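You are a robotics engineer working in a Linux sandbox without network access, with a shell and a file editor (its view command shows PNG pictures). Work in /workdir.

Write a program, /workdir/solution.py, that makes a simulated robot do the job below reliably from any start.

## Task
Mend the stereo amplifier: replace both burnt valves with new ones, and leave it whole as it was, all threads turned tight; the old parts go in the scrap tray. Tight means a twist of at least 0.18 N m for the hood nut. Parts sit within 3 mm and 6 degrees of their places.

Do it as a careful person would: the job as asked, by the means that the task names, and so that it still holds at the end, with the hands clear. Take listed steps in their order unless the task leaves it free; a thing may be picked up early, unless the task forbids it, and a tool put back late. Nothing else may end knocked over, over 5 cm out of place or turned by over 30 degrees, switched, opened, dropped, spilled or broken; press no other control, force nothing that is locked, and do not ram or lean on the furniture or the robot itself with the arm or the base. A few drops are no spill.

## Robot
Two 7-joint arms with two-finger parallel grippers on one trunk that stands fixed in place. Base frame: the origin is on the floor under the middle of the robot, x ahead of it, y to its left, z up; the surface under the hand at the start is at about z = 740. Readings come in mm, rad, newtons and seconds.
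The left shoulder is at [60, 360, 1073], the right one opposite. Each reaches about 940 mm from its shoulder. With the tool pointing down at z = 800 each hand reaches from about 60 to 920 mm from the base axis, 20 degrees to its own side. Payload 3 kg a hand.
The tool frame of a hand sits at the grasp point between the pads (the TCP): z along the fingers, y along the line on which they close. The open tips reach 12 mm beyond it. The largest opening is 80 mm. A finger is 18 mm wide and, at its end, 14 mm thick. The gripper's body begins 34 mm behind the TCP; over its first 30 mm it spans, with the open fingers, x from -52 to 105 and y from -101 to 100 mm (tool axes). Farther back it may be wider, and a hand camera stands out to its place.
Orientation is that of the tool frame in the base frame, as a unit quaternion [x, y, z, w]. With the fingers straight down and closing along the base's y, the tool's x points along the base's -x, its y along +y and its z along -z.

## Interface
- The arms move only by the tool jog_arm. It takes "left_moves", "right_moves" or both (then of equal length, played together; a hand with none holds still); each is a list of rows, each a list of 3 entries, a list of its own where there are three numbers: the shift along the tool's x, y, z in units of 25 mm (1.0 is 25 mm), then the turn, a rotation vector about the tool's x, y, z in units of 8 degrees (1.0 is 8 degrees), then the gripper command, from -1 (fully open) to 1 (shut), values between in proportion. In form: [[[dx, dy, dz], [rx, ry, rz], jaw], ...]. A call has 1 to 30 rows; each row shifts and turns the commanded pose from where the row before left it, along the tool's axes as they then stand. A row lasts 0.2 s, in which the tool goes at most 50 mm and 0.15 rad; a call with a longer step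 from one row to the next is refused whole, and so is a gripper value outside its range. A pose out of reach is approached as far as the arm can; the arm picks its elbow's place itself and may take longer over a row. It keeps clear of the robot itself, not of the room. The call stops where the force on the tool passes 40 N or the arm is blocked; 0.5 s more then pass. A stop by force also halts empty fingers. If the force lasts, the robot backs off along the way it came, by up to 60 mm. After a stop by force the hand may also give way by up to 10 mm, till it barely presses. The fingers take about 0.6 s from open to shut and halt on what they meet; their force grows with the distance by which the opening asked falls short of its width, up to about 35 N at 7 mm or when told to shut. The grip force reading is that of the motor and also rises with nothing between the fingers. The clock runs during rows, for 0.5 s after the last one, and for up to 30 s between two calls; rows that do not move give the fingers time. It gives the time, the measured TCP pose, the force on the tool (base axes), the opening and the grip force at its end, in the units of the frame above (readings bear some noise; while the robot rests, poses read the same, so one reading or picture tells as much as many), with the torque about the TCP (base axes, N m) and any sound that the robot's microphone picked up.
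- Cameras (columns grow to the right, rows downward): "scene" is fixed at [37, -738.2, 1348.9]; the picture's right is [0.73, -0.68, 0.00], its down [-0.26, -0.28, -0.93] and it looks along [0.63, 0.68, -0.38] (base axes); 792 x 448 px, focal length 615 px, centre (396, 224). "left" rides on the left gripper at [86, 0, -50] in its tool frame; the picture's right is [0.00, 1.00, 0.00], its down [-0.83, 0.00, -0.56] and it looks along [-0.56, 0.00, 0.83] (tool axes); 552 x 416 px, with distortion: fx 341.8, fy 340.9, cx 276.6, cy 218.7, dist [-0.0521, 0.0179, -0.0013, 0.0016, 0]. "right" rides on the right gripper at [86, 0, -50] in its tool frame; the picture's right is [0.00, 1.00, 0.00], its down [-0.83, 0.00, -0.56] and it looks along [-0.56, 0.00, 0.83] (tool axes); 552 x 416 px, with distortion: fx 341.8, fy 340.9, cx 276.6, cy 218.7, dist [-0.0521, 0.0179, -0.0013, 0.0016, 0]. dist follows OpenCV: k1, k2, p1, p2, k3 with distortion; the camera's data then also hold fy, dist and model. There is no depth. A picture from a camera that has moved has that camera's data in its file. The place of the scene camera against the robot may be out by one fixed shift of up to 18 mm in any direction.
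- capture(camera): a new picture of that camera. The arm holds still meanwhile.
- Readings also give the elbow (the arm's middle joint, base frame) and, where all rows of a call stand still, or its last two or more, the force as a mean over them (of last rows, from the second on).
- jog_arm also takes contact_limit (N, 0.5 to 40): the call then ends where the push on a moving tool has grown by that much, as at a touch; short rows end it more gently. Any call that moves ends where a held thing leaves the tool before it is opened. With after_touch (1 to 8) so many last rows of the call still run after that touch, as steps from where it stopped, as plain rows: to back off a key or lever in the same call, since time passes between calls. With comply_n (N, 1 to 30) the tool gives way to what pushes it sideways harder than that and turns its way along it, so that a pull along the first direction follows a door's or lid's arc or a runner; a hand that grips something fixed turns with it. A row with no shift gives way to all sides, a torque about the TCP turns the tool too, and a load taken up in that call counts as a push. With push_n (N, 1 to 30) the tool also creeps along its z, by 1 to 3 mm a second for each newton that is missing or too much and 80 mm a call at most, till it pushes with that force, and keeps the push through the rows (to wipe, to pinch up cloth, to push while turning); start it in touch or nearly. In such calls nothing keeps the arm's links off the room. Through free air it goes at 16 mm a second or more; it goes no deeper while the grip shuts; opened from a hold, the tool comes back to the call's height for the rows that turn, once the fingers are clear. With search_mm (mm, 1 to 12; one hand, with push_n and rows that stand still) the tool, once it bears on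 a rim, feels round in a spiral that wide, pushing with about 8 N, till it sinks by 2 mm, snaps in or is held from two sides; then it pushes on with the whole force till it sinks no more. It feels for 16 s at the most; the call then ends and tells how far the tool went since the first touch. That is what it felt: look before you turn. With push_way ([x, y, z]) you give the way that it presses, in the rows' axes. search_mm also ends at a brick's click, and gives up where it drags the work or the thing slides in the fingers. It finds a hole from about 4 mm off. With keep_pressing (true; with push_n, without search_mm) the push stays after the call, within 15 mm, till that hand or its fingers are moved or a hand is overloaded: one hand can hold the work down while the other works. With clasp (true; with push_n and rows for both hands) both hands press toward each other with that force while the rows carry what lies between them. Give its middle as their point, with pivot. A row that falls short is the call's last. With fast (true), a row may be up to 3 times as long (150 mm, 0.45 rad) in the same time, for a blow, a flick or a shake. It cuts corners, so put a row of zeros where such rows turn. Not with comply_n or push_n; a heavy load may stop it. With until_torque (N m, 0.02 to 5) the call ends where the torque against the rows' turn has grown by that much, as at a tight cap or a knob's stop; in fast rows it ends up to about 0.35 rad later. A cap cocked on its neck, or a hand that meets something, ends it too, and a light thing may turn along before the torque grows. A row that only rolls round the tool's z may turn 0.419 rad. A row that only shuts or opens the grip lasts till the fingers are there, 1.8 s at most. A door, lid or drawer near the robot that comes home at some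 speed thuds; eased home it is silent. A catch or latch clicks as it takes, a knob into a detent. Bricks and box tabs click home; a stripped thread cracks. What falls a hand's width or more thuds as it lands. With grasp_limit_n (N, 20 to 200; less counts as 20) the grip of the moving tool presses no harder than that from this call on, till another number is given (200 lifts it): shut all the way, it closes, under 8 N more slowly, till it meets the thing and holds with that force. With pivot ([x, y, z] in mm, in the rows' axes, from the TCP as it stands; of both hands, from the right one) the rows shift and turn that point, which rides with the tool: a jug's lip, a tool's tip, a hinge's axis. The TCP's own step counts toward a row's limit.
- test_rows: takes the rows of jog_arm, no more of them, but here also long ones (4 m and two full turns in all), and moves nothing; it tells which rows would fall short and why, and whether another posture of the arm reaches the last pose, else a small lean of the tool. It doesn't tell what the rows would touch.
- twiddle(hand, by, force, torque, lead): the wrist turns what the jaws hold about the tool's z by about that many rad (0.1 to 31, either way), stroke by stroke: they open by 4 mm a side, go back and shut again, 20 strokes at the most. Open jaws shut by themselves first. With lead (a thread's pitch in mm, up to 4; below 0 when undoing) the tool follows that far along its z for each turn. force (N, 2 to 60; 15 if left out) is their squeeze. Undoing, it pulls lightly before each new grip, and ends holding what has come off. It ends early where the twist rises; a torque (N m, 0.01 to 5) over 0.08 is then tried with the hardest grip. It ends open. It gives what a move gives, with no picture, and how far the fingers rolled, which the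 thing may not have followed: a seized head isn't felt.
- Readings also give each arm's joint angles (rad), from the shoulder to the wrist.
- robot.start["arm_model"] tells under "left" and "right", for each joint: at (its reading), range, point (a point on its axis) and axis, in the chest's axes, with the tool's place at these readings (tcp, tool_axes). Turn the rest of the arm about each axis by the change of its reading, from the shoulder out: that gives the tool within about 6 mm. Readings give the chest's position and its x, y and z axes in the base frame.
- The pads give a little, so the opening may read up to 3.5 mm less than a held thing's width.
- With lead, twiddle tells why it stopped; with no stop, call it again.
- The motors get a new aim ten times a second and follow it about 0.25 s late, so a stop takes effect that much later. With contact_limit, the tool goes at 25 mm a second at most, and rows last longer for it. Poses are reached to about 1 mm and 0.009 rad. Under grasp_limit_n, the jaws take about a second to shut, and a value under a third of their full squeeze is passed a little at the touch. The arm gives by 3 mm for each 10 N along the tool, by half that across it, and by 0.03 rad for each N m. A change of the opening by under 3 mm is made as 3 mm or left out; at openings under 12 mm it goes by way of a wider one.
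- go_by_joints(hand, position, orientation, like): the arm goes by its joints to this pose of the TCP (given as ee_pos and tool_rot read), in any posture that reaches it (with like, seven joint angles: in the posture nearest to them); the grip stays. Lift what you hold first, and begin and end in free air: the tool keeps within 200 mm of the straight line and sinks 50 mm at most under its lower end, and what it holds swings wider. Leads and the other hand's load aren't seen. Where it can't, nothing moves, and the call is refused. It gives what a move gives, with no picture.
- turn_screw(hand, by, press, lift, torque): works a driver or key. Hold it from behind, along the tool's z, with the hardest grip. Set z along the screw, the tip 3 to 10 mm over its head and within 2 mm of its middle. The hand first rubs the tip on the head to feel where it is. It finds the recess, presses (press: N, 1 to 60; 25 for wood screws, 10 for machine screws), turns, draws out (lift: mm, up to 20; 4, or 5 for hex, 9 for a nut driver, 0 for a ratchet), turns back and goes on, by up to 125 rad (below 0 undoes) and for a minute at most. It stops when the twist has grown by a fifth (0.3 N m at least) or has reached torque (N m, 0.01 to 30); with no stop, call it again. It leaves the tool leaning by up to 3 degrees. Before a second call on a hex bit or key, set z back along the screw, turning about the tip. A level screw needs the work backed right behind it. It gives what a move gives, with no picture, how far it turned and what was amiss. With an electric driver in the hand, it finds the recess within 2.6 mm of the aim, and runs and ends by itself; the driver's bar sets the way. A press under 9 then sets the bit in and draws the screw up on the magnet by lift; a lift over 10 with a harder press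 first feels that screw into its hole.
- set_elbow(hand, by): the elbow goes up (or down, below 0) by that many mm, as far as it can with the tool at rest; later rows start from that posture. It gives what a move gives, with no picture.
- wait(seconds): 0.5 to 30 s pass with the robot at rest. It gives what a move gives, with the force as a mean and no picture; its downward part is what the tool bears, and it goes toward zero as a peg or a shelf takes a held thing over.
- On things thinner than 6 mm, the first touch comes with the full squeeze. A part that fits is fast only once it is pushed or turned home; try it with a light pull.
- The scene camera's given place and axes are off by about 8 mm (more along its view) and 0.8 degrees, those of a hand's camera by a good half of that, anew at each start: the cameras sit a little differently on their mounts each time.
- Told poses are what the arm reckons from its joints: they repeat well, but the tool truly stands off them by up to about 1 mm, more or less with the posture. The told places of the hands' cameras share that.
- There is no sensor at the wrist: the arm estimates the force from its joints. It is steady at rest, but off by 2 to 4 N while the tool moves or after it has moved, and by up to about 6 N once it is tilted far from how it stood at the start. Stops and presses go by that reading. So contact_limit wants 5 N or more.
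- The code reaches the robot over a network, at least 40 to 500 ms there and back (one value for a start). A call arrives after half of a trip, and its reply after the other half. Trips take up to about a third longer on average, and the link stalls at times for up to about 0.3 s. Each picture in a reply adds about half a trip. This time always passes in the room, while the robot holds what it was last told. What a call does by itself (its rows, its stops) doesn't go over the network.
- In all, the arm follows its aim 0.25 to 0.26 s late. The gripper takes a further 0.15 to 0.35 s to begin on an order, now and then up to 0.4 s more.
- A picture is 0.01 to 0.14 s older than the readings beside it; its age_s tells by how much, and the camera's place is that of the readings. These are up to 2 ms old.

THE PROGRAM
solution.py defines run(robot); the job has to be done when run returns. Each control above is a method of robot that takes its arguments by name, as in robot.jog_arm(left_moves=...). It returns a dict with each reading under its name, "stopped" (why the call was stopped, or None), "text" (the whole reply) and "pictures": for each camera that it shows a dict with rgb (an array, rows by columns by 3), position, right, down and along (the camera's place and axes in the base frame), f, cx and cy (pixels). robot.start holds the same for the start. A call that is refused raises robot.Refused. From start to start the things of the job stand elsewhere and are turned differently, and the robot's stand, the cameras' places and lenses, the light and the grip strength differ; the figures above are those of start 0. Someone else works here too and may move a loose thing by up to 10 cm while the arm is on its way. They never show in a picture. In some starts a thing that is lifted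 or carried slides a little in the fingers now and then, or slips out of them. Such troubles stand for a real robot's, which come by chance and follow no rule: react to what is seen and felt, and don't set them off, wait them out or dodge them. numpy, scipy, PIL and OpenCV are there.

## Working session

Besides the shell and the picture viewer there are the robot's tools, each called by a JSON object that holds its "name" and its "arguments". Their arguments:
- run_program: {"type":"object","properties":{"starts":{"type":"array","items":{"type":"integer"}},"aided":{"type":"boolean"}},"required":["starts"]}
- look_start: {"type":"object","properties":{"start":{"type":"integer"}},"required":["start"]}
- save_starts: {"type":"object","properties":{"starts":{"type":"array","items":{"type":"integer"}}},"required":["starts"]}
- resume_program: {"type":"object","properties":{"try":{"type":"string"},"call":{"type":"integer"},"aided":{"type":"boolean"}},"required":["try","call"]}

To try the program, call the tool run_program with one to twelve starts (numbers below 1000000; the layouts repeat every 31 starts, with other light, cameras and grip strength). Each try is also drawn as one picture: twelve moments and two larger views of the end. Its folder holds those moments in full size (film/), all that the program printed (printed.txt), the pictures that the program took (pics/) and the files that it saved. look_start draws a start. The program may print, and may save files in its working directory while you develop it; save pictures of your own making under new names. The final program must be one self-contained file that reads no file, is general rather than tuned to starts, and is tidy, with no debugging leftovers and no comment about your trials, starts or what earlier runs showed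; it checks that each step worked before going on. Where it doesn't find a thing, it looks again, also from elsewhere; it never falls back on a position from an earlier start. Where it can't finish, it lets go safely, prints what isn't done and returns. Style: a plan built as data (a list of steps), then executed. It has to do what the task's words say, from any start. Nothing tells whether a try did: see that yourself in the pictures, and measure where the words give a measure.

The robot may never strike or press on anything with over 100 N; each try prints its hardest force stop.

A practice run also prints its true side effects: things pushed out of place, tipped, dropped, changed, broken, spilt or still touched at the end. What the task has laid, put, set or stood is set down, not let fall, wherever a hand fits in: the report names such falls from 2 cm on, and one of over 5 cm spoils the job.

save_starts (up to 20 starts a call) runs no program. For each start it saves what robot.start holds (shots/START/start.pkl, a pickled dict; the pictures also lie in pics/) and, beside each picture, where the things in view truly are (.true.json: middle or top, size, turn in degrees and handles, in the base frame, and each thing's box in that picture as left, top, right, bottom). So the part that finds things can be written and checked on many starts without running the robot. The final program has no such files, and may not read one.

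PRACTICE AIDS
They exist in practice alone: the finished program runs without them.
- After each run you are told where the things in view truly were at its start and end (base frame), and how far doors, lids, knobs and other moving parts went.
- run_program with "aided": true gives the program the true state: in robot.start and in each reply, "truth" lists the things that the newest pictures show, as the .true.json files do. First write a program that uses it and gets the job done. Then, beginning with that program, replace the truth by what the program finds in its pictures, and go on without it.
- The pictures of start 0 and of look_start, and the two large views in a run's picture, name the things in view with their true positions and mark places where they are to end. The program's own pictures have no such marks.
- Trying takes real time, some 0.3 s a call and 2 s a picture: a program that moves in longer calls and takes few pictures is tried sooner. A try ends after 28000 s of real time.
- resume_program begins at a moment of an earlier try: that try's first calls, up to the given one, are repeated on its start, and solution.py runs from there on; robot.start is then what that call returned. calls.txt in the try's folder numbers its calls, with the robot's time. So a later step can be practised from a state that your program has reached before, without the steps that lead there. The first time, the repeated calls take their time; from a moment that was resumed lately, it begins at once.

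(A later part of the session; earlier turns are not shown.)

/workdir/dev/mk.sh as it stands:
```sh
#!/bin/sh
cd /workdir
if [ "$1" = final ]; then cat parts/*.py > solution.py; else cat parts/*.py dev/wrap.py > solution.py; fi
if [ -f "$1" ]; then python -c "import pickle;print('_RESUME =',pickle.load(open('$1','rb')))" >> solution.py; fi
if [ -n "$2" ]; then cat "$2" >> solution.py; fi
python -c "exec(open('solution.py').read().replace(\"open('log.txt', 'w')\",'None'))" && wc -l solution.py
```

{"name": "run_program", "arguments": {"starts": [1001,2417,5230,7788,12345,24680,51973,100003,424242,987654], "aided": false}}

```text
start 1001: the program ran to its end; ended at 909 s after 377 calls; force stops 0; side effects: none; picture: runs/045_start1001/film.png
truly, at the start (base frame, mm): valve hood middle [704.0, 2.0, 862.0], turned -90.0 degrees; new valve middle [738.0, 360.0, 764.0], turned 37.0 degrees; new valve middle [691.0, 167.0, 764.0], turned 154.0 degrees; hood nut middle [704.0, 2.0, 881.0], turned -90.0 degrees; burnt valve middle [704.0, 44.0, 834.0], turned -90.0 degrees; burnt valve middle [704.0, -40.0, 834.0], turned -90.0 degrees; scrap top [729.0, -278.0, 752.0], turned -90.0 degrees; scrap tray middle [729.0, -278.0, 765.0], turned -90.0 degrees
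truly, at the end (base frame, mm): valve hood middle [704.0, 2.0, 862.0], turned -90.0 degrees; new valve middle [704.0, 44.0, 834.0], turned 101.0 degrees; new valve middle [704.0, -40.0, 834.0], turned -95.0 degrees; hood nut middle [704.0, 2.0, 881.0], turned -137.0 degrees; burnt valve middle [734.0, -233.0, 768.0], turned -87.0 degrees; burnt valve middle [732.0, -313.0, 768.0], turned 85.0 degrees; scrap top [729.0, -278.0, 752.0], turned -90.0 degrees
The amplifier is mended.

start 2417: the program ran to its end; ended at 1116 s after 418 calls; force stops 0; side effects: none; picture: runs/045_start2417/film.png
truly, at the start (base frame, mm): valve hood middle [704.0, -148.0, 862.0], turned -90.0 degrees; new valve middle [795.0, 205.0, 764.0], turned 60.0 degrees; new valve middle [797.0, 87.0, 764.0], turned -39.0 degrees; hood nut middle [704.0, -148.0, 881.0], turned -90.0 degrees; burnt valve middle [704.0, -106.0, 834.0], turned -90.0 degrees; burnt valve middle [704.0, -190.0, 834.0], turned -90.0 degrees; scrap top [729.0, -428.0, 752.0], turned -90.0 degrees; valve holder middle [719.0, 112.0, 758.0], turned -90.0 degrees
truly, at the end (base frame, mm): valve hood middle [703.0, -148.0, 862.0], turned -90.0 degrees; new valve middle [704.0, -190.0, 834.0], turned -32.0 degrees; new valve middle [704.0, -106.0, 834.0], turned 57.0 degrees; hood nut middle [704.0, -148.0, 881.0], turned -129.0 degrees; burnt valve middle [734.0, -382.0, 768.0], turned -90.0 degrees; burnt valve middle [733.0, -467.0, 768.0], turned 81.0 degrees; scrap top [729.0, -428.0, 752.0], turned -90.0 degrees
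truly, parts that move: teal mailer right front ear turns from 90 (shut) to 0 (open) degrees: -0 at the start, -0 to -0 on the way, -0 at the end; teal mailer front wall turns from 90 (shut) to 0 (open) degrees: 0 at the start, 0 to 0 on the way, 0 at the end
While trying to plug a new valve into the right socket: the new valve slipped out of the fingers.
The amplifier is mended.

start 5230: the program ran to its end; ended at 1156 s after 424 calls; force stops 0; side effects: none; picture: runs/045_start5230/film.png
truly, at the start (base frame, mm): valve hood middle [654.0, 2.0, 862.0], turned -90.0 degrees; new valve middle [723.0, 344.0, 764.0], turned -145.0 degrees; new valve middle [723.0, 178.0, 764.0], turned -95.0 degrees; hood nut middle [654.0, 2.0, 881.0], turned -90.0 degrees; burnt valve middle [654.0, 44.0, 834.0], turned -90.0 degrees; burnt valve middle [654.0, -40.0, 834.0], turned -90.0 degrees; scrap top [679.0, -278.0, 752.0], turned -90.0 degrees; valve holder middle [669.0, 262.0, 758.0], turned -90.0 degrees; scrap tray middle [679.0, -278.0, 765.0], turned -90.0 degrees; stereo amplifier middle [682.0, 2.0, 817.0], turned -90.0 degrees
truly, at the end (base frame, mm): valve hood middle [655.0, 2.0, 862.0], turned -90.0 degrees; new valve middle [654.0, -40.0, 834.0], turned -72.0 degrees; new valve middle [654.0, 44.0, 834.0], turned 33.0 degrees; hood nut middle [654.0, 2.0, 881.0], turned -59.0 degrees; burnt valve middle [676.0, -239.0, 768.0], turned -90.0 degrees; burnt valve middle [680.0, -305.0, 768.0], turned 79.0 degrees; scrap top [679.0, -278.0, 752.0], turned -90.0 degrees
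The amplifier is mended.

start 7788: the program ran to its end; ended at 1079 s after 408 calls; force stops 0; side effects: none; picture: runs/045_start7788/film.png
truly, at the start (base frame, mm): valve hood middle [654.0, -48.0, 862.0], turned -90.0 degrees; new valve middle [605.0, 274.0, 764.0], turned 85.0 degrees; new valve middle [612.0, 165.0, 764.0], turned -124.0 degrees; hood nut middle [654.0, -48.0, 881.0], turned -90.0 degrees; burnt valve middle [654.0, -6.0, 834.0], turned -90.0 degrees; burnt valve middle [654.0, -90.0, 834.0], turned -90.0 degrees; scrap top [679.0, -328.0, 752.0], turned -90.0 degrees; valve holder middle [669.0, 212.0, 758.0], turned -90.0 degrees; stereo amplifier middle [682.0, -48.0, 817.0], turned -90.0 degrees
truly, at the end (base frame, mm): valve hood middle [653.0, -47.0, 862.0], turned -90.0 degrees; new valve middle [654.0, -90.0, 834.0], turned -26.0 degrees; new valve middle [654.0, -6.0, 834.0], turned 57.0 degrees; hood nut middle [654.0, -48.0, 881.0], turned -128.0 degrees; burnt valve middle [677.0, -289.0, 768.0], turned -90.0 degrees; burnt valve middle [681.0, -353.0, 768.0], turned 82.0 degrees; scrap top [679.0, -328.0, 752.0], turned -90.0 degrees
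truly, parts that move: teal mailer right outer wall turns from 90 (shut) to 0 (open) degrees: 0 at the start, 0 to 0 on the way, 0 at the end; teal mailer right front ear turns from 90 (shut) to 0 (open) degrees: -0 at the start, -0 to -0 on the way, -0 at the end; teal mailer front wall turns from 90 (shut) to 0 (open) degrees: 0 at the start, 0 to 0 on the way, 0 at the end; teal mailer left front ear turns from 90 (shut) to 0 (open) degrees: -0 at the start, -0 to -0 on the way, -0 at the end
The amplifier is mended.

start 12345: the program ran to its end; ended at 969 s after 404 calls; force stops 0; side effects: none; picture: runs/045_start12345/film.png
truly, at the start (base frame, mm): valve hood middle [654.0, -48.0, 862.0], turned -90.0 degrees; new valve middle [605.0, 274.0, 764.0], turned 85.0 degrees; new valve middle [612.0, 165.0, 764.0], turned -124.0 degrees; hood nut middle [654.0, -48.0, 881.0], turned -90.0 degrees; burnt valve middle [654.0, -6.0, 834.0], turned -90.0 degrees; burnt valve middle [654.0, -90.0, 834.0], turned -90.0 degrees; scrap top [679.0, -328.0, 752.0], turned -90.0 degrees; valve holder middle [669.0, 212.0, 758.0], turned -90.0 degrees; stereo amplifier middle [682.0, -48.0, 817.0], turned -90.0 degrees; scrap tray middle [679.0, -328.0, 765.0], turned -90.0 degrees
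truly, at the end (base frame, mm): valve hood middle [655.0, -47.0, 862.0], turned -90.0 degrees; new valve middle [654.0, -90.0, 834.0], turned -33.0 degrees; new valve middle [654.0, -6.0, 834.0], turned 60.0 degrees; hood nut middle [654.0, -48.0, 881.0], turned -128.0 degrees; burnt valve middle [676.0, -289.0, 768.0], turned -90.0 degrees; burnt valve middle [680.0, -353.0, 768.0], turned 79.0 degrees; scrap top [679.0, -328.0, 752.0], turned -90.0 degrees
truly, parts that move: teal mailer right front ear turns from 90 (shut) to 0 (open) degrees: -0 at the start, -0 to -0 on the way, -0 at the end; teal mailer front wall turns from 90 (shut) to 0 (open) degrees: 0 at the start, 0 to 0 on the way, 0 at the end; teal mailer left front ear turns from 90 (shut) to 0 (open) degrees: -0 at the start, -0 to -0 on the way, -0 at the end
The amplifier is mended.

start 24680: the program ran to its end; ended at 1098 s after 406 calls; force stops 0; side effects: none; picture: runs/045_start24680/film.png
truly, at the start (base frame, mm): valve hood middle [604.0, -148.0, 862.0], turned -90.0 degrees; new valve middle [641.0, 182.0, 764.0], turned 154.0 degrees; new valve middle [650.0, 45.0, 764.0], turned -2.0 degrees; hood nut middle [604.0, -148.0, 881.0], turned -90.0 degrees; burnt valve middle [604.0, -106.0, 834.0], turned -90.0 degrees; burnt valve middle [604.0, -190.0, 834.0], turned -90.0 degrees; scrap top [629.0, -428.0, 752.0], turned -90.0 degrees; valve holder middle [619.0, 112.0, 758.0], turned -90.0 degrees; stereo amplifier middle [632.0, -148.0, 817.0], turned -90.0 degrees; scrap tray middle [629.0, -428.0, 765.0], turned -90.0 degrees
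truly, at the end (base frame, mm): valve hood middle [605.0, -148.0, 862.0], turned -90.0 degrees; new valve middle [604.0, -190.0, 834.0], turned -115.0 degrees; new valve middle [604.0, -106.0, 834.0], turned 101.0 degrees; hood nut middle [604.0, -148.0, 881.0], turned 63.0 degrees; burnt valve middle [627.0, -391.0, 768.0], turned 88.0 degrees; burnt valve middle [634.0, -453.0, 768.0], turned 83.0 degrees; scrap top [629.0, -428.0, 752.0], turned -90.0 degrees
truly, parts that move: teal mailer right front ear turns from 90 (shut) to 0 (open) degrees: -0 at the start, -0 to -0 on the way, -0 at the end; teal mailer front wall turns from 90 (shut) to 0 (open) degrees: 0 at the start, 0 to 0 on the way, 0 at the end; teal mailer left front ear turns from 90 (shut) to 0 (open) degrees: -0 at the start, -0 to -0 on the way, -0 at the end
The amplifier is mended.

start 51973: the program ran to its end; ended at 949 s after 408 calls; force stops 0; side effects: none; picture: runs/045_start51973/film.png
truly, at the start (base frame, mm): valve hood middle [704.0, 52.0, 862.0], turned -90.0 degrees; new valve middle [632.0, 333.0, 764.0], turned 93.0 degrees; new valve middle [794.0, 236.0, 764.0], turned 169.0 degrees; hood nut middle [704.0, 52.0, 881.0], turned -90.0 degrees; burnt valve middle [704.0, 94.0, 834.0], turned -90.0 degrees; burnt valve middle [704.0, 10.0, 834.0], turned -90.0 degrees; scrap top [729.0, -228.0, 752.0], turned -90.0 degrees; valve holder middle [719.0, 312.0, 758.0], turned -90.0 degrees; scrap tray middle [729.0, -228.0, 765.0], turned -90.0 degrees; stereo amplifier middle [732.0, 52.0, 817.0], turned -90.0 degrees; kit board middle [759.0, 52.0, 744.0], turned -90.0 degrees
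truly, at the end (base frame, mm): valve hood middle [705.0, 52.0, 862.0], turned -90.0 degrees; new valve middle [704.0, 10.0, 834.0], turned -95.0 degrees; new valve middle [704.0, 94.0, 834.0], turned 33.0 degrees; hood nut middle [704.0, 52.0, 881.0], turned -136.0 degrees; burnt valve middle [737.0, -183.0, 768.0], turned -87.0 degrees; burnt valve middle [725.0, -264.0, 768.0], turned 86.0 degrees; scrap top [729.0, -228.0, 752.0], turned -90.0 degrees
truly, parts that move: teal mailer right front ear turns from 90 (shut) to 0 (open) degrees: -0 at the start, -0 to -0 on the way, -0 at the end; teal mailer front wall turns from 90 (shut) to 0 (open) degrees: 0 at the start, 0 to 0 on the way, 0 at the end; teal mailer left front ear turns from 90 (shut) to 0 (open) degrees: -0 at the start, -0 to -0 on the way, -0 at the end
The amplifier is mended.

start 100003: the program ran to its end; ended at 974 s after 388 calls; force stops 0; side effects: none; picture: runs/045_start100003/film.png
truly, at the start (base frame, mm): valve hood middle [604.0, -48.0, 862.0], turned -90.0 degrees; new valve middle [569.0, 313.0, 764.0], turned -76.0 degrees; new valve middle [677.0, 185.0, 764.0], turned -120.0 degrees; hood nut middle [604.0, -48.0, 881.0], turned -90.0 degrees; burnt valve middle [604.0, -6.0, 834.0], turned -90.0 degrees; burnt valve middle [604.0, -90.0, 834.0], turned -90.0 degrees; scrap top [629.0, -328.0, 752.0], turned -90.0 degrees; valve holder middle [619.0, 212.0, 758.0], turned -90.0 degrees; stereo amplifier middle [632.0, -48.0, 817.0], turned -90.0 degrees; scrap tray middle [629.0, -328.0, 765.0], turned -90.0 degrees; kit board middle [659.0, -48.0, 744.0], turned -90.0 degrees
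truly, at the end (base frame, mm): valve hood middle [603.0, -48.0, 862.0], turned -90.0 degrees; new valve middle [604.0, -90.0, 834.0], turned -44.0 degrees; new valve middle [604.0, -6.0, 834.0], turned 80.0 degrees; hood nut middle [604.0, -48.0, 881.0], turned -134.0 degrees; burnt valve middle [631.0, -292.0, 768.0], turned 87.0 degrees; burnt valve middle [631.0, -352.0, 768.0], turned 84.0 degrees; scrap top [629.0, -328.0, 752.0], turned -90.0 degrees
truly, parts that move: teal mailer right front ear turns from 90 (shut) to 0 (open) degrees: -0 at the start, -0 to -0 on the way, -0 at the end; teal mailer front wall turns from 90 (shut) to 0 (open) degrees: 0 at the start, 0 to 0 on the way, 0 at the end; teal mailer left front ear turns from 90 (shut) to 0 (open) degrees: -0 at the start, -0 to -0 on the way, -0 at the end
The amplifier is mended.

start 424242: the program ran to its end; ended at 1066 s after 427 calls; force stops 0; side effects: none; picture: runs/045_start424242/film.png
truly, at the start (base frame, mm): valve hood middle [654.0, -48.0, 862.0], turned -90.0 degrees; new valve middle [605.0, 274.0, 764.0], turned 85.0 degrees; new valve middle [612.0, 165.0, 764.0], turned -124.0 degrees; hood nut middle [654.0, -48.0, 881.0], turned -90.0 degrees; burnt valve middle [654.0, -6.0, 834.0], turned -90.0 degrees; burnt valve middle [654.0, -90.0, 834.0], turned -90.0 degrees; scrap top [679.0, -328.0, 752.0], turned -90.0 degrees; valve holder middle [669.0, 212.0, 758.0], turned -90.0 degrees; stereo amplifier middle [682.0, -48.0, 817.0], turned -90.0 degrees; scrap tray middle [679.0, -328.0, 765.0], turned -90.0 degrees
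truly, at the end (base frame, mm): valve hood middle [655.0, -48.0, 862.0], turned -90.0 degrees; new valve middle [654.0, -90.0, 834.0], turned -93.0 degrees; new valve middle [654.0, -6.0, 834.0], turned 96.0 degrees; hood nut middle [654.0, -48.0, 881.0], turned -57.0 degrees; burnt valve middle [678.0, -289.0, 768.0], turned -91.0 degrees; burnt valve middle [685.0, -355.0, 768.0], turned 79.0 degrees; scrap top [679.0, -328.0, 752.0], turned -90.0 degrees
truly, parts that move: teal mailer right front ear turns from 90 (shut) to 0 (open) degrees: -0 at the start, -0 to -0 on the way, -0 at the end; teal mailer front wall turns from 90 (shut) to 0 (open) degrees: 0 at the start, 0 to 0 on the way, 0 at the end
While trying to unscrew the hood nut and set it aside: the nut slipped out of the fingers.
The amplifier is mended.

start 987654: the program ran to its end; ended at 1669 s after 964 calls; force stops 0; side effects: none; picture: runs/045_start987654/film.png
truly, at the start (base frame, mm): valve hood middle [704.0, 2.0, 862.0], turned -90.0 degrees; new valve middle [689.0, 331.0, 764.0], turned 176.0 degrees; new valve middle [748.0, 181.0, 764.0], turned -180.0 degrees; hood nut middle [704.0, 2.0, 881.0], turned -90.0 degrees; burnt valve middle [704.0, 44.0, 834.0], turned -90.0 degrees; burnt valve middle [704.0, -40.0, 834.0], turned -90.0 degrees; scrap top [729.0, -278.0, 752.0], turned -90.0 degrees; scrap tray middle [729.0, -278.0, 765.0], turned -90.0 degrees; stereo amplifier middle [732.0, 2.0, 817.0], turned -90.0 degrees
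truly, at the end (base frame, mm): valve hood middle [703.0, 2.0, 862.0], turned -91.0 degrees; new valve middle [704.0, -40.0, 834.0], turned -71.0 degrees; new valve middle [704.0, 44.0, 834.0], turned 54.0 degrees; hood nut middle [639.0, -366.0, 756.0], turned -145.0 degrees; burnt valve middle [735.0, -236.0, 767.0], turned -88.0 degrees; burnt valve middle [723.0, -314.0, 768.0], turned 85.0 degrees; scrap top [729.0, -278.0, 752.0], turned -90.0 degrees
truly, parts that move: teal mailer front wall turns from 90 (shut) to 0 (open) degrees: 0 at the start, 0 to 0 on the way, 0 at the end
While trying to plug a new valve into the left socket: the new valve does not sit in its place.
While trying to plug a new valve into the left socket: the new valve does not sit in its place.
While trying to put the hood back on: the hood does not sit in its place.
While trying to put the hood back on: the hood is nowhere to be seen.
While trying to put the hood back on: the hood is nowhere to be seen.
While trying to put the hood back on: the hood is nowhere to be seen.
While trying to put the hood back on: the hood is nowhere to be seen.
Not done: put the hood back on; screw the hood nut on tight; take the hands clear.
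```

View /workdir/runs/045_start987654/film.png

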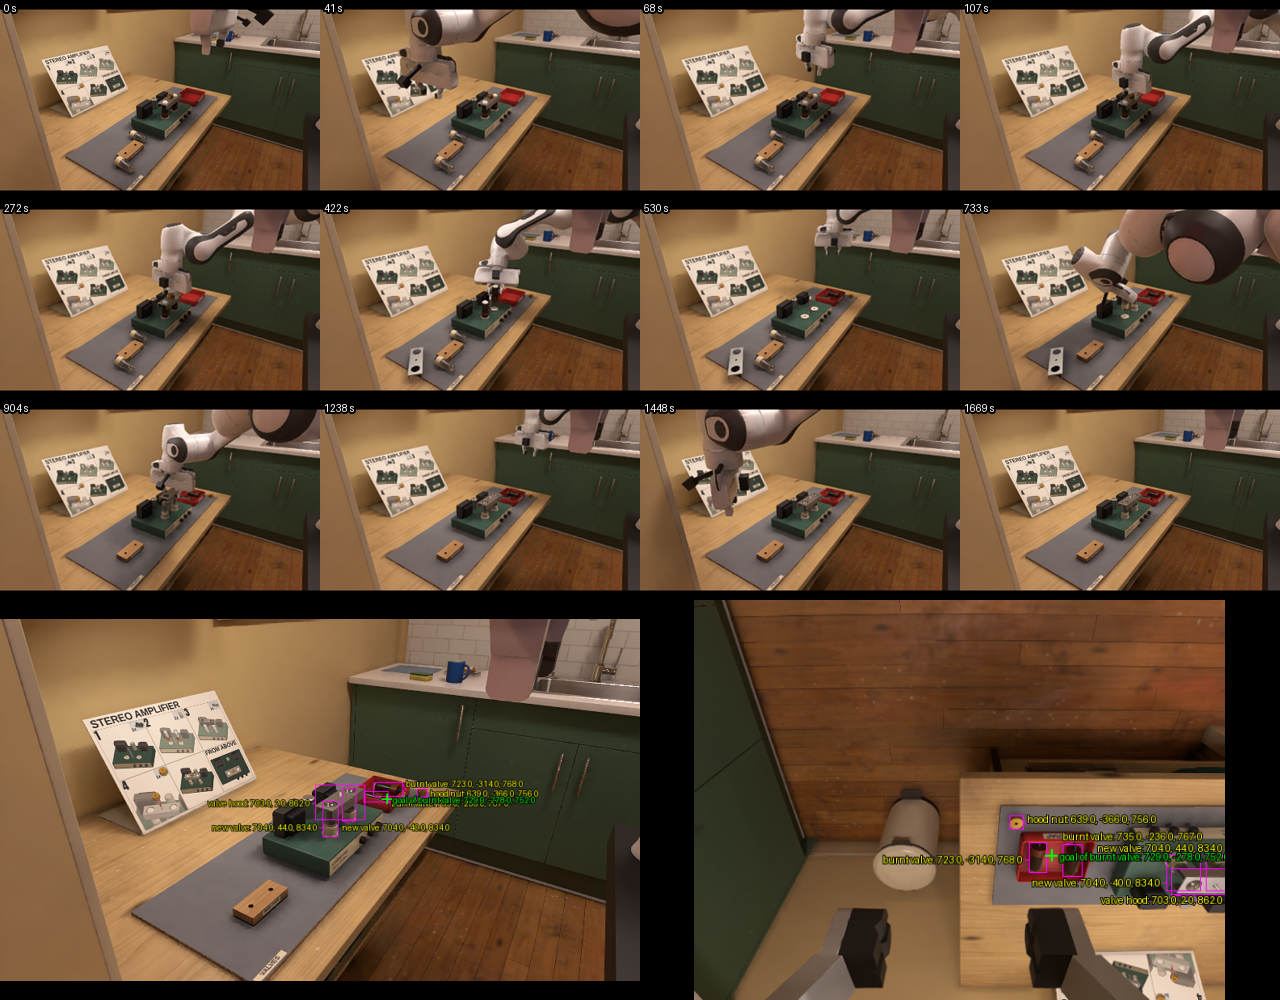

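```bash
cd /workdir; ls runs/045_start987654/pics/*.png | xargs -n1 basename | sed 's/.png//; s/_left/L/; s/_right/R/' | tr '\n' ' '; echo; cat runs/045_start987654/pics/000_left.json; echo; cat dev/wrap.py
```

```text
000L 000R 000_scene 013L 019L 024L 030L 036L 049R 055R 061R 067R 073R 081R 095R 1005R 1009R 107R 122R 131R 143L 155L 163L 175R 186R 196R 202R 211R 221R 232R 237R 248L 257L 266L 278R 290R 297R 310L 320L 329L 334L 344L 352L 357L 369L 377L 382L 396L 403L 409L 420L 428L 433L 446L 453L 459L 471L 477L 481L 486L 490L 495L 505R 512R 521L 526L 531L 535L 547R 552R 562L 566L 576R 582R 591L 597L 609R 613R 618R 624R 628R 633R 637R 642R 651L 657L 662L 667L 678R 682R 693L 697L 706R 713R 722L 728L 740R 744R 750R 755R 760R 765R 769R 774R 785L 791L 796L 800L 812R 816R 826L 830L 839R 844R 854L 862L 873R 877R 883R 888R 892R 897R 901R 906R 918L 924L 929L 933L 944R 948R 959L 963L 973R 978R 987L 993L 
{"position": [376.6, 236.7, 1213.0], "right": [-0.0024, 1.0, -0.0022], "down": [0.8277, 0.0031, 0.5612], "along": [0.5613, -0.0005, -0.8277], "f": 341.8, "cx": 276.6, "cy": 218.7, "fy": 340.9, "dist": [-0.0521, 0.0179, -0.0013, 0.0016, 0], "model": "radial", "age_s": 0.029}


# ================================================================ development logging
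import builtins, pickle, time, traceback, sys as _sys
_LOG = open('log.txt', 'w')
_S = dict(t=0, n=0, truth=[], call=0, t0=time.time(), cpu=time.process_time())
np.set_printoptions(precision=1, suppress=True, linewidth=200)
def log(*a): builtins.print('%6.1f' % _S['t'], *a, file=_LOG, flush=True)
def print(*a):
    if a != _S.get('said'): builtins.print('[%.0f]' % _S['t'], str(a[0])[:130])
    _S['said'] = a; log('PRINT', *a)
_CHAOS = {}
def _chaos(k):
    if _S.get('fuse') is None or 'push_n' in k: return
    name = 'left' if 'left_moves' in k else 'right'; hand = _S['job'].hands[name == 'right']; rows = k[name + '_moves']
    if not hand.load: _S['fuse'] = None; return
    n = _S['fuse']; _S['fuse'] -= len(rows)
    if n >= len(rows): return
    _S['fuse'] = None; rows = [list(r) for r in rows[:n + 3]]
    for r in rows[n:]: r[2] = float(1 - min(hand.width + 12, 80) / 40)
    k[name + '_moves'] = rows + [[[0, 0, 0], [0, 0, 0], rows[-1][2]]] * min(3, 30 - len(rows)); k.pop('contact_limit', None)
    return True
def _light(job, r, x, h, t, w):
    key = (_S.get('step'), t.kind.name); rng = _S.setdefault('rng', np.random.default_rng(int(abs(job.amp.pose.p[:2]).sum() * 100)))
    _S['fuse'] = None
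    if key not in _S and rng.random() < _CHAOS.get(_S.get('step'), _CHAOS.get(t.kind.name, 0)): _S[key] = 1; _S['fuse'] = int(rng.integers(0, 20)); log('  FUSE', _S['fuse'])
class Proxy:
    def __init__(s, r): s.r, s.start, s.Refused = r, r.start, r.Refused
    def __getattr__(s, name):
        def call(**k):
            drop = _chaos(k) if name == 'jog_arm' else None
            try: r = getattr(s.r, name)(**k)
            except s.Refused as e: log('   REFUSED', name, e); raise
            if drop: r['stopped'] = 'CHAOS: the held thing left the tool'
            _S['call'] += 1; _S['t'] = r.get('time_s', _S['t'])
            if r.get('truth'): _S['truth'] = r['truth']
            if name == 'capture': _S['pic'] = r['pictures'][k['camera']]
            o = {a: (len(b) if a.endswith('moves') else b) for a, b in k.items() if a != 'push_way'}
            if name == 'test_rows':
                if 'every row is in reach' not in r['text']: log('   test_rows', r['text'][:300].replace('\n', ' '))
            elif name != 'capture':
                h = k.get('hand') or ('left' if 'left_moves' in k else 'right')
                if r.get('stopped') or r.get('heard') or name != 'jog_arm' or len(o) > 1 or np.linalg.norm(r[h + '_ft_force']) > 8:
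                    log('   #%d' % _S['call'], name, o, np.array(r[h + '_ee_pos']), 'F', np.array(r[h + '_ft_force']), 'w', r[h + '_width'], 'q', np.array(r[h + '_joint angles']), '|', r.get('stopped'), '|', r.get('heard', ''), r.get('fingers rolled', ''))
            return r
        return call
_NAMES = {'amplifier': 'stereo amplifier', 'nut': 'hood nut', 'hood': 'valve hood', 'tray': 'scrap tray', 'holder': 'valve holder', 'bench': 'kit board'}
_MID = {'amplifier': (28, 0, 69), 'hood': (0, 0, -10.5), 'tray': (0, 0, 17.5), 'holder': (0, 0, 10), 'bench': (0, 0, -4)}
def _desc(t):
    if t.pose is None: return t.kind.name + ' none'
    p = t.pose(_MID.get(t.kind.name, (0, 0, 0))); tilt = np.degrees(np.arccos(np.clip(t.pose.axis[2], -1, 1)))
    s = f'{t.kind.name} {p} tilt {tilt:.1f} ' + (f'dir {np.degrees(np.arctan2(t.pose.axis[1], t.pose.axis[0])):.0f}' if t.kind.turned else f'yaw {t.pose.yaw:.1f}')
    c = [a for a in _S['truth'] if a['name'] == _NAMES.get(t.kind.name, t.kind.name) and 'centre' in a]
    if c:
        a = min(c, key=lambda a: np.linalg.norm(p - a['centre'])); s += f" ERR {p - a['centre']} (true tilt {a.get('tilt')} yaw {a.get('yaw')})"
    return s
def _draw(v, things, name):
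    im = np.clip(np.exp(v.image) - 20, 0, 255)[..., ::-1].astype(np.uint8); S = 2
    im = cv2.resize(im, None, fx=S, fy=S, interpolation=cv2.INTER_CUBIC)
    for P, _ in [outline(t, v, things) for t in things] + ([outline(Thing(v.fingers, v.tool), v, None)] if v.fingers else []):
        for p in v.project(P)[0]: cv2.circle(im, tuple(np.round(((p + .5) * S - .5) * 8).astype(int)), 8, (255, 255, 0), -1, cv2.LINE_AA, 3)
    cv2.imwrite(name, im, [cv2.IMWRITE_JPEG_QUALITY, 88])
def _state(job): return [(t.kind.name, t.known, None if t.pose is None else (t.pose.p, t.pose.R)) for t in job.things]
_look = Hand.look
def look(self):
    v = _look(self); _S['n'] += 1; v.n = _S['n']; job = _S['job']
    pic = dict(_S['pic']); pic['rgb'] = cv2.imencode('.png', pic['rgb'])[1]
    pickle.dump(dict(pic=pic, mount=(self.mount.p, self.mount.R), width=self.width, bias=self.bias, truth=_S['truth'], state=_state(job), hand=self.name,
                     load=self.load and job.things.index(self.load), fitted={k: job.things.index(t) for k, t in job.fitted.items()}), open('v%03d.pkl' % v.n, 'wb'))
    log('  look', v.n, self.name, '#%d' % _S['call'], self.pose.p, 'axis', np.round(self.pose.axis * 100).astype(int), 'w', self.width, 'q', self.joints)
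    return v
Hand.look = look
_fit, _rate = fit, rate
def fit(*a, **k):
    r = _fit(*a, **k); _S['fit'] = ' '.join('%.2f/%d' % x for x in r)
    if _sys._getframe(1).f_code.co_name == 'calibrate': log('    fit', _S['fit'])
    return r
def _wrap(cls, name, before=None, after=None):
    f = getattr(cls, name)
    def g(self, *a, **k):
        x = before(self, *a, **k) if before else None
        r = f(self, *a, **k)
        if after: after(self, r, x, *a, **k)
        return r
    setattr(cls, name, g)
def _settled(job, r, was, thing, pose, views, *a, **k):
    c = _rate(thing.kind, r[1].p[None], r[1].R[None], views, 1.5)
    log('    settle %.2f' % r[0], _S['fit'], 'c %.2f' % c[1][0], _desc(Thing(thing.kind, r[1])))
def _shown(job, r, was, thing, views, *a, **k):
    log('   %s' % ('seen' if r else 'NOT SEEN'), _desc(thing), 'moved %.1f mm %.1f deg' % thing.off(was) if was and thing.pose else '')
    for v in views:
        if hasattr(v, 'n'): _draw(v, [t for t in job.things if t.known or t is thing and t.pose], 'a%03d.jpg' % v.n)
_wrap(Workshop, 'settle', None, _settled)
for _n in ('track', 'spot'): _wrap(Workshop, _n, lambda j, t, *a, **k: t.pose, _shown)
_wrap(Workshop, 'sight', None, lambda j, r, x, t, *a: log('   sight %.2f' % r[0], _desc(Thing(t.kind, r[1]))))
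_wrap(Workshop, 'find', lambda j, t: log(' FIND', _desc(t)), lambda j, r, x, t: _shown(j, True, None, t, r))
_wrap(Job, 'review', lambda j, p: log(' review', p))
def _cal(job, r, was, hand):
    if not was: log('  calibrated', hand.name, hand.calibrated, hand.mount.p, np.degrees(Rotation.from_matrix(hand.mount.R).as_rotvec()), 'bias', hand.bias, _desc(job.amp))
_wrap(Workshop, 'calibrate', lambda j, h: h.calibrated, _cal)
_wrap(Workshop, 'change_posture', lambda j, h, g, t: log('  POSTURE', h.name, h.aim.p, g.p, h.joints))
_wrap(Job, 'find_bench', None, lambda j, *a: log('  ', _desc(j.bench), '|', _desc(j.amp)))
def _lean(g): return np.degrees(np.arctan2(g.tool.axis[0], -g.tool.axis[2]))
_wrap(Job, 'approach', lambda j, h, t, pick: log(' approach', h.name, _desc(t), 'lean %.0f cost %.1f' % (_lean(pick.grasp), pick.cost), pick.grasp.tool.p), lambda j, r, *a: log('  approach ->', r))
_wrap(Job, 'lift', None, lambda j, r, x, h, t, w: log('  lifted, width', h.width))
_wrap(Job, 'lift', None, _light)
_wrap(Job, 'hover', lambda j, h, place, *a, **k: log(' hover', h.name, place.goal.p, 'cost %.1f' % place.cost), lambda j, r, x, h, place, *a, **k: log('  hover ->', r.p - place.tool.p, '%.1f deg' % apart(r, place.tool)[1]))
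_wrap(Job, 'release', lambda j, h: log('  release', _desc(h.load) if h.load else None, 'w', h.width))
_wrap(Job, 'check_seat', None, lambda j, r, x, h, t, n: log('  seated', n, '%.1f mm %.1f deg' % t.off(j.seat(n))))
_wrap(Job, 'move_over', lambda j, t, p: log(' move_over', t.kind.name, p and round(p.cost, 1)))
_wrap(Hand, 'grip', None, lambda h, r, x, o: o == 0 and log('  shut on', h.width))
_wrap(Job, '__init__', None, lambda j, *a: _S.update(job=j))
_way = Workshop.way
def way(self, hand, goal, things):
    r = _way(self, hand, goal, things)
    if r is None:
        start = hand.aim; q, ok, _ = hand.chain.solve([start, goal])
        load = hand.load and Thing(hand.load.kind, hand.hold.tool.inverse())
        log('  NO WAY', hand.name, start.p, start.axis, goal.p, goal.axis, 'joints', hand.joints, 'model', q[0], q[1], ok, hand.ease([start, goal], things),
            {t.kind.name: clearance([start, goal], [t], hand.width, load, 20.0) for t in things if clearance([start, goal], [t], hand.width, load, 20.0).min() < 15})
    return r
Workshop.way = way
def _P(a): return None if a is None else (a.p.tolist(), a.R.tolist())
def _U(a): return None if a is None else Pose(*a)
def _save(job, step):
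    ix = job.things.index
    pickle.dump(dict(step=step, n=_S['n'], call=_S['call'], things=[(t.known, _P(t.pose)) for t in job.things], fitted={k: ix(t) for k, t in job.fitted.items()},
                     start={k: _S['start'][k] for k in ('arm_model', 'chest position', 'chest axes')},
                     hands=[dict(mount=_P(h.mount), bias=h.bias.tolist(), offset=h.offset.tolist(), aim=_P(h.aim), opening=float(h.opening), parked=h.parked, calibrated=h.calibrated,
                                 load=h.load and ix(h.load), hold=h.hold and (_P(h.hold.tool), h.hold.width)) for h in job.hands]), open('state%03d.pkl' % _S['call'], 'wb'))
_attempt, _run = attempt, run
def attempt(job, what, *a):
    names = [s[0] for s in PLAN]
    if what in names:
        if _RESUME and names.index(what) < _RESUME['step']: return True
        if names.index(what) > 3: _save(job, names.index(what))
    _S['step'] = what; log('STEP', what, '#%d' % _S['call']); return _attempt(job, what, *a)
def _restore(job, *a):
    R = _RESUME
    for t, (known, pose) in zip(job.things, R['things']): t.known, t.pose = known, _U(pose)
    job.fitted = {k: job.things[i] for k, i in R['fitted'].items()}
    for h, d in zip(job.hands, R['hands']):
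        h.mount, h.bias, h.aim, h.opening, h.parked, h.calibrated = _U(d['mount']), np.array(d['bias']), _U(d['aim']), d['opening'], d['parked'], d['calibrated']
        h.load = d['load'] and job.things[d['load']]; h.hold = d['hold'] and Grasp(_U(d['hold'][0]), d['hold'][1], 0)
        h.offset = np.array(d.get('offset', (0., 0, 0))); h.note(_S['start'])
    _S.update(n=R['n'], call=R['call'])
def run(robot):
    px = Proxy(robot); px.start = _S['start'] = dict(robot.start)
    _S['truth'] = robot.start.get('truth') or []
    if _RESUME:
        px.start.update(_RESUME['start'])
        blank = dict(position=(0, 0, 0), right=X, down=Y, along=Z, f=300, cx=20, cy=20, rgb=np.zeros((40, 40, 3)))
        px.start['pictures'] = dict(left=blank, right=blank, scene=blank)
        _wrap(Job, '__init__', None, _restore)
    else: pickle.dump(px.start, open('start.pkl', 'wb'))
    try: _run(px)
    except Exception: log(traceback.format_exc()); builtins.print(traceback.format_exc()[-600:])
    builtins.print('robot %.0f s, real %.0f s, cpu %.0f s, %d calls, %d looks' % (_S['t'], time.time() - _S['t0'], time.process_time() - _S['cpu'], _S['call'], _S['n']))
_RESUME = None
import resource as _res
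_run2 = run
def run(robot):
    _run2(robot); log('maxrss', _res.getrusage(0).ru_maxrss // 1024)
_wrap(Job, 'nudge', lambda j, t: log(' NUDGE', _desc(t)), lambda j, r, x, t: log('  nudge ->', r))
```

```bash
cd /workdir && sh dev/mk.sh && python3 -c "
from PIL import Image, ImageDraw
import glob
def sheet(files,out,cols=3,s=0.75):
    ims=[Image.open(f).convert('RGB') for f in files]
    w,h=int(552*s),int(416*s)
    S=Image.new('RGB',(w*cols,h*((len(ims)+cols-1)//cols)))
    for i,(im,f) in enumerate(zip(ims,files)):
        im=im.resize((w,h)); ImageDraw.Draw(im).text((4,4),f.split('/')[-1],fill=(255,255,0)); S.paste(im,(w*(i%cols),h*(i//cols)))
    S.save(out)
f=['runs/045_start987654/pics/%s_left.png'%n for n in (329,334,377,382,428,433,453,477,481)]
sheet(f,'v/last.png')
"
```

```text
1878 solution.py
```

View /workdir/v/last.png

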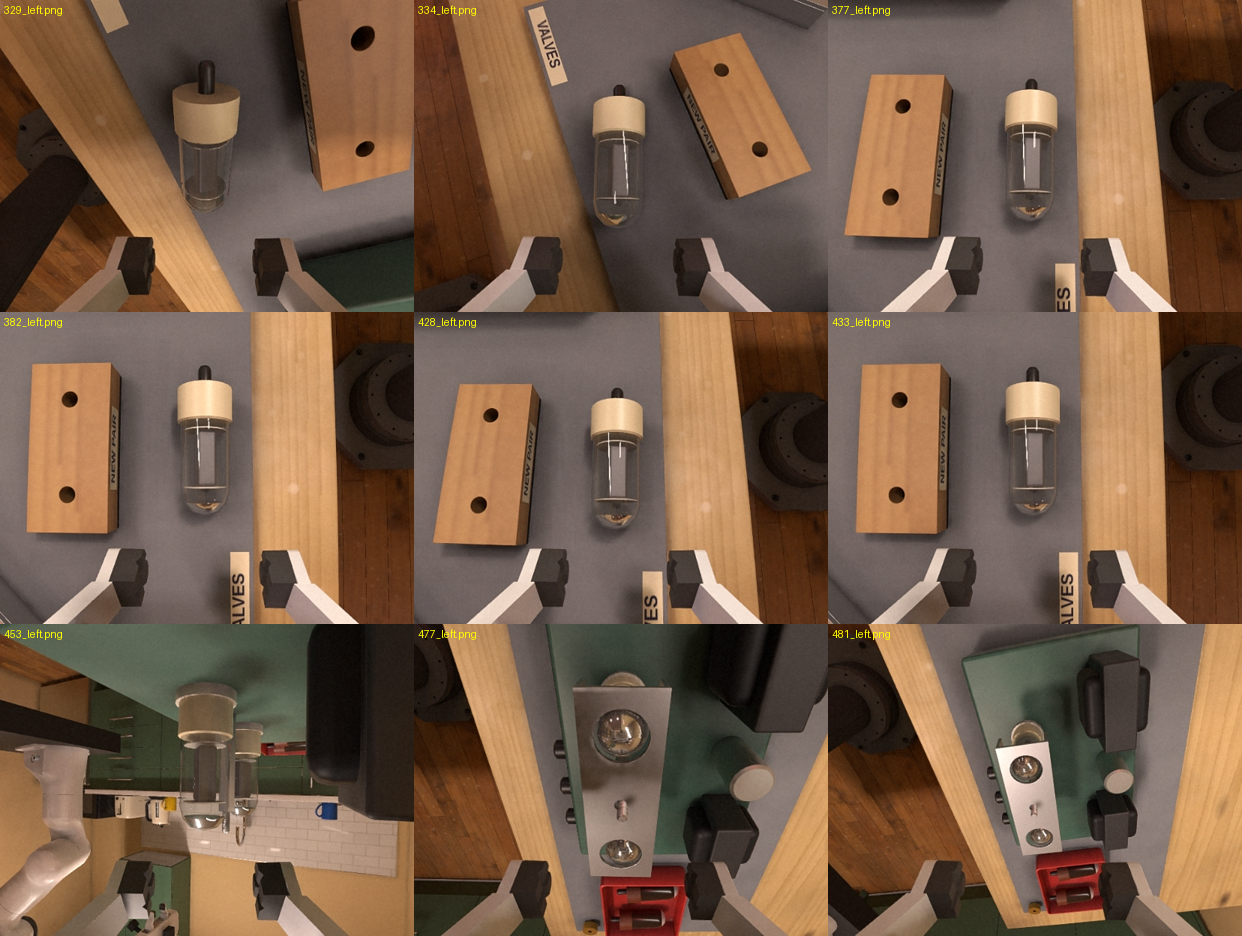

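{"name": "run_program", "arguments": {"starts": [987654], "aided": true}}

```text
start 987654: the program ran to its end; ended at 1037 s after 447 calls; force stops 0; side effects: none; picture: runs/046_start987654/film.png
truly, at the start (base frame, mm): valve hood middle [704.0, 2.0, 862.0], turned -90.0 degrees; new valve middle [689.0, 331.0, 764.0], turned 176.0 degrees; new valve middle [748.0, 181.0, 764.0], turned -180.0 degrees; hood nut middle [704.0, 2.0, 881.0], turned -90.0 degrees; burnt valve middle [704.0, 44.0, 834.0], turned -90.0 degrees; burnt valve middle [704.0, -40.0, 834.0], turned -90.0 degrees; scrap top [729.0, -278.0, 752.0], turned -90.0 degrees; scrap tray middle [729.0, -278.0, 765.0], turned -90.0 degrees; stereo amplifier middle [732.0, 2.0, 817.0], turned -90.0 degrees
truly, at the end (base frame, mm): valve hood middle [703.0, 3.0, 862.0], turned -90.0 degrees; new valve middle [704.0, -40.0, 834.0], turned -71.0 degrees; new valve middle [704.0, 44.0, 834.0], turned 36.0 degrees; hood nut middle [704.0, 2.0, 881.0], turned -151.0 degrees; burnt valve middle [738.0, -233.0, 768.0], turned -87.0 degrees; burnt valve middle [727.0, -315.0, 768.0], turned 84.0 degrees; scrap top [729.0, -278.0, 752.0], turned -90.0 degrees
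truly, parts that move: teal mailer front wall turns from 90 (shut) to 0 (open) degrees: 0 at the start, 0 to 0 on the way, 0 at the end
[704] While trying to plug a new valve into the left socket: the amplifier is not where it was.
[1036] The amplifier is mended.
robot 1036 s, real 1989 s, cpu 149 s, 447 calls, 53 looks
```

```bash
cd /workdir; grep "calibrated\|fit 0" runs/046_start987654/log.txt | cut -c1-200; grep "seen amplifier\|SEEN amplifier\|PRINT\|STEP\|seated" runs/046_start987654/log.txt | sed -e "s/ (true tilt.*deg)//; s/(true tilt[^)]*)//; s/  */ /g" | cut -c1-150; echo; awk '$1>=690 && $1<=706' runs/046_start987654/log.txt | sed -e "s/(true tilt[^)]*)//; s/  */ /g" | cut -c1-200
```

```text
  30.4     fit 0.93/1031 0.97/270
  30.4     fit 0.93/1034 0.97/270
  30.4   calibrated left True [  1.4  -0.2 -11. ] [-0.2  0.  -0.4] bias [0. 0. 0.] amplifier [730.7   0.4 812.2] tilt 0.0 yaw 0.1 ERR [-1.3 -1.6 -4.8] (true tilt 0 yaw -90.0)
  75.4     fit 0.91/1033 0.96/270
  75.4     fit 0.91/1033 0.96/270
  75.4   calibrated right True [ 0.8  0.2 -3.8] [-0.5  0.1  0.1] bias [-0.3 -2.  -5.1] amplifier [730.7   0.5 812.2] tilt 0.0 yaw 0.2 ERR [-1.3 -1.5 -4.8] (true tilt 0 yaw -90.0)
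 0.0 STEP find the amplifier #0
 30.4 STEP look over the left end of the mat #20
 43.5 STEP look over the right end of the mat #30
 88.5 STEP find the scrap tray and the new valves #60
 88.5 STEP unscrew the hood nut and set it aside #60
 99.7 seen amplifier [730.8 0.9 812. ] tilt 0.0 yaw 0.2 ERR [-1.2 -1.1 -5. ] moved 0.5 mm 0.0 deg
 183.6 seen amplifier [730.8 0.8 811.9] tilt 0.0 yaw 0.2 ERR [-1.2 -1.2 -5.1] moved 0.2 mm 0.0 deg
 266.3 seen amplifier [730.9 0.7 811.8] tilt 0.0 yaw 0.2 ERR [-1.1 -1.3 -5.2] moved 0.1 mm 0.0 deg
 332.8 STEP take off the hood and set it aside #109
 350.3 seen amplifier [731.3 -2.5 812.2] tilt 0.0 yaw 0.1 ERR [-0.7 -4.5 -4.8] moved 3.2 mm 0.1 deg
 376.4 STEP put the right burnt valve in the scrap tray #139
 412.8 seen amplifier [730.6 1.3 812.5] tilt 0.0 yaw 0.1 ERR [-1.4 -0.7 -4.5] moved 3.8 mm 0.1 deg
 446.4 STEP put the left burnt valve in the scrap tray #175
 470.5 seen amplifier [731.1 0.4 812.8] tilt 0.0 yaw 0.0 ERR [-0.9 -1.6 -4.2] moved 1.0 mm 0.1 deg
 503.4 STEP plug a new valve into the right socket #208
 597.7 seen amplifier [731. 0. 813.1] tilt 0.0 yaw 0.4 ERR [-1. -2. -3.9] moved 0.6 mm 0.4 deg
 608.3 seated right socket 0.0 mm 0.0 deg
 608.3 STEP plug a new valve into the left socket #266
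 703.8 NOT SEEN amplifier [731. 0. 813.1] tilt 0.0 yaw 0.4 ERR [-1. -2. -3.9] moved 0.0 mm 0.0 deg
 703.8 PRINT While trying to plug a new valve into the left socket: the amplifier is not where it was.
 734.1 seen amplifier [731.3 0.4 815.4] tilt 0.0 yaw 0.7 ERR [-0.7 -1.6 -1.6] 
 760.5 seen amplifier [729.3 0.7 817.7] tilt 0.0 yaw 0.5 ERR [-2.7 -1.3 0.7] moved 3.0 mm 0.2 deg
 778.1 seated left socket 0.0 mm 0.0 deg
 778.1 STEP put the hood back on #369
 801.7 seen amplifier [730.2 -0.9 814.3] tilt 0.0 yaw 0.4 ERR [-1.8 -2.9 -2.7] moved 3.8 mm 0.1 deg
 809.7 seated hood 0.0 mm 0.0 deg
 809.7 STEP screw the hood nut on tight #392
 840.9 seen amplifier [730.4 0.8 812.3] tilt 0.0 yaw 0.1 ERR [-1.6 -1.2 -4.7] moved 2.7 mm 0.3 deg
 900.5 seen amplifier [729.9 0.6 812.4] tilt 0.0 yaw 0.3 ERR [-2.1 -1.4 -4.6] moved 0.6 mm 0.2 deg
 981.4 seen amplifier [730. 1.1 812.3] tilt 0.0 yaw 0.4 ERR [-2. -0.9 -4.7] moved 0.4 mm 0.1 deg
1028.6 seated hood nut 0.0 mm 0.0 deg
1028.6 STEP take the hands clear #443
1036.5 PRINT The amplifier is mended.

 690.7 lifted, width 27.6
 690.7 hover left [702.7 41.8 830.1] cost 3.6
 696.9 #316 set_elbow {'hand': 'left', 'by': 200} [681.9 222.5 815. ] F [ 1.2 -1.9 0.9] w 27.6 q [-0.2 0.7 0.3 1.9 1. 0.7 -0.3] | None | 
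 703.8 look 38 left #321 [701.1 41.5 882.9] axis [-27 -66 -70] w 27.6 q [-0.2 0.9 0.6 1.4 0.4 1. -1.9]
 703.8 settle 0.80 0.85/44 c 0.45 new valve [698.9 36.1 864.6] tilt 0.9 dir 82 ERR [-2.1 -5.9 -0.4] 
 703.8 settle 0.80 0.86/44 c 0.45 new valve [698.8 35.7 864.4] tilt 0.3 dir 145 ERR [-2.2 -6.3 -0.6] 
 703.8 settle 0.51 0.54/42 c 0.47 new valve [704. 52.2 868.1] tilt 3.5 dir -145 ERR [ 3. 10.2 3.1] 
 703.8 seen new valve [698.9 36.1 864.6] tilt 0.9 dir 82 ERR [-2.1 -5.9 -0.4] moved 0.8 mm 0.8 deg
 703.8 settle 0.21 0.22/108 c 0.17 amplifier [730.3 -0.3 814. ] tilt 0.0 yaw -0.5 ERR [-1.7 -2.3 -3. ] 
 703.8 NOT SEEN amplifier [731. 0. 813.1] tilt 0.0 yaw 0.4 ERR [-1. -2. -3.9] moved 0.0 mm 0.0 deg
 703.8 PRINT While trying to plug a new valve into the left socket: the amplifier is not where it was.
 705.5 hover left [637.1 256.1 758. ] cost 1.9
```

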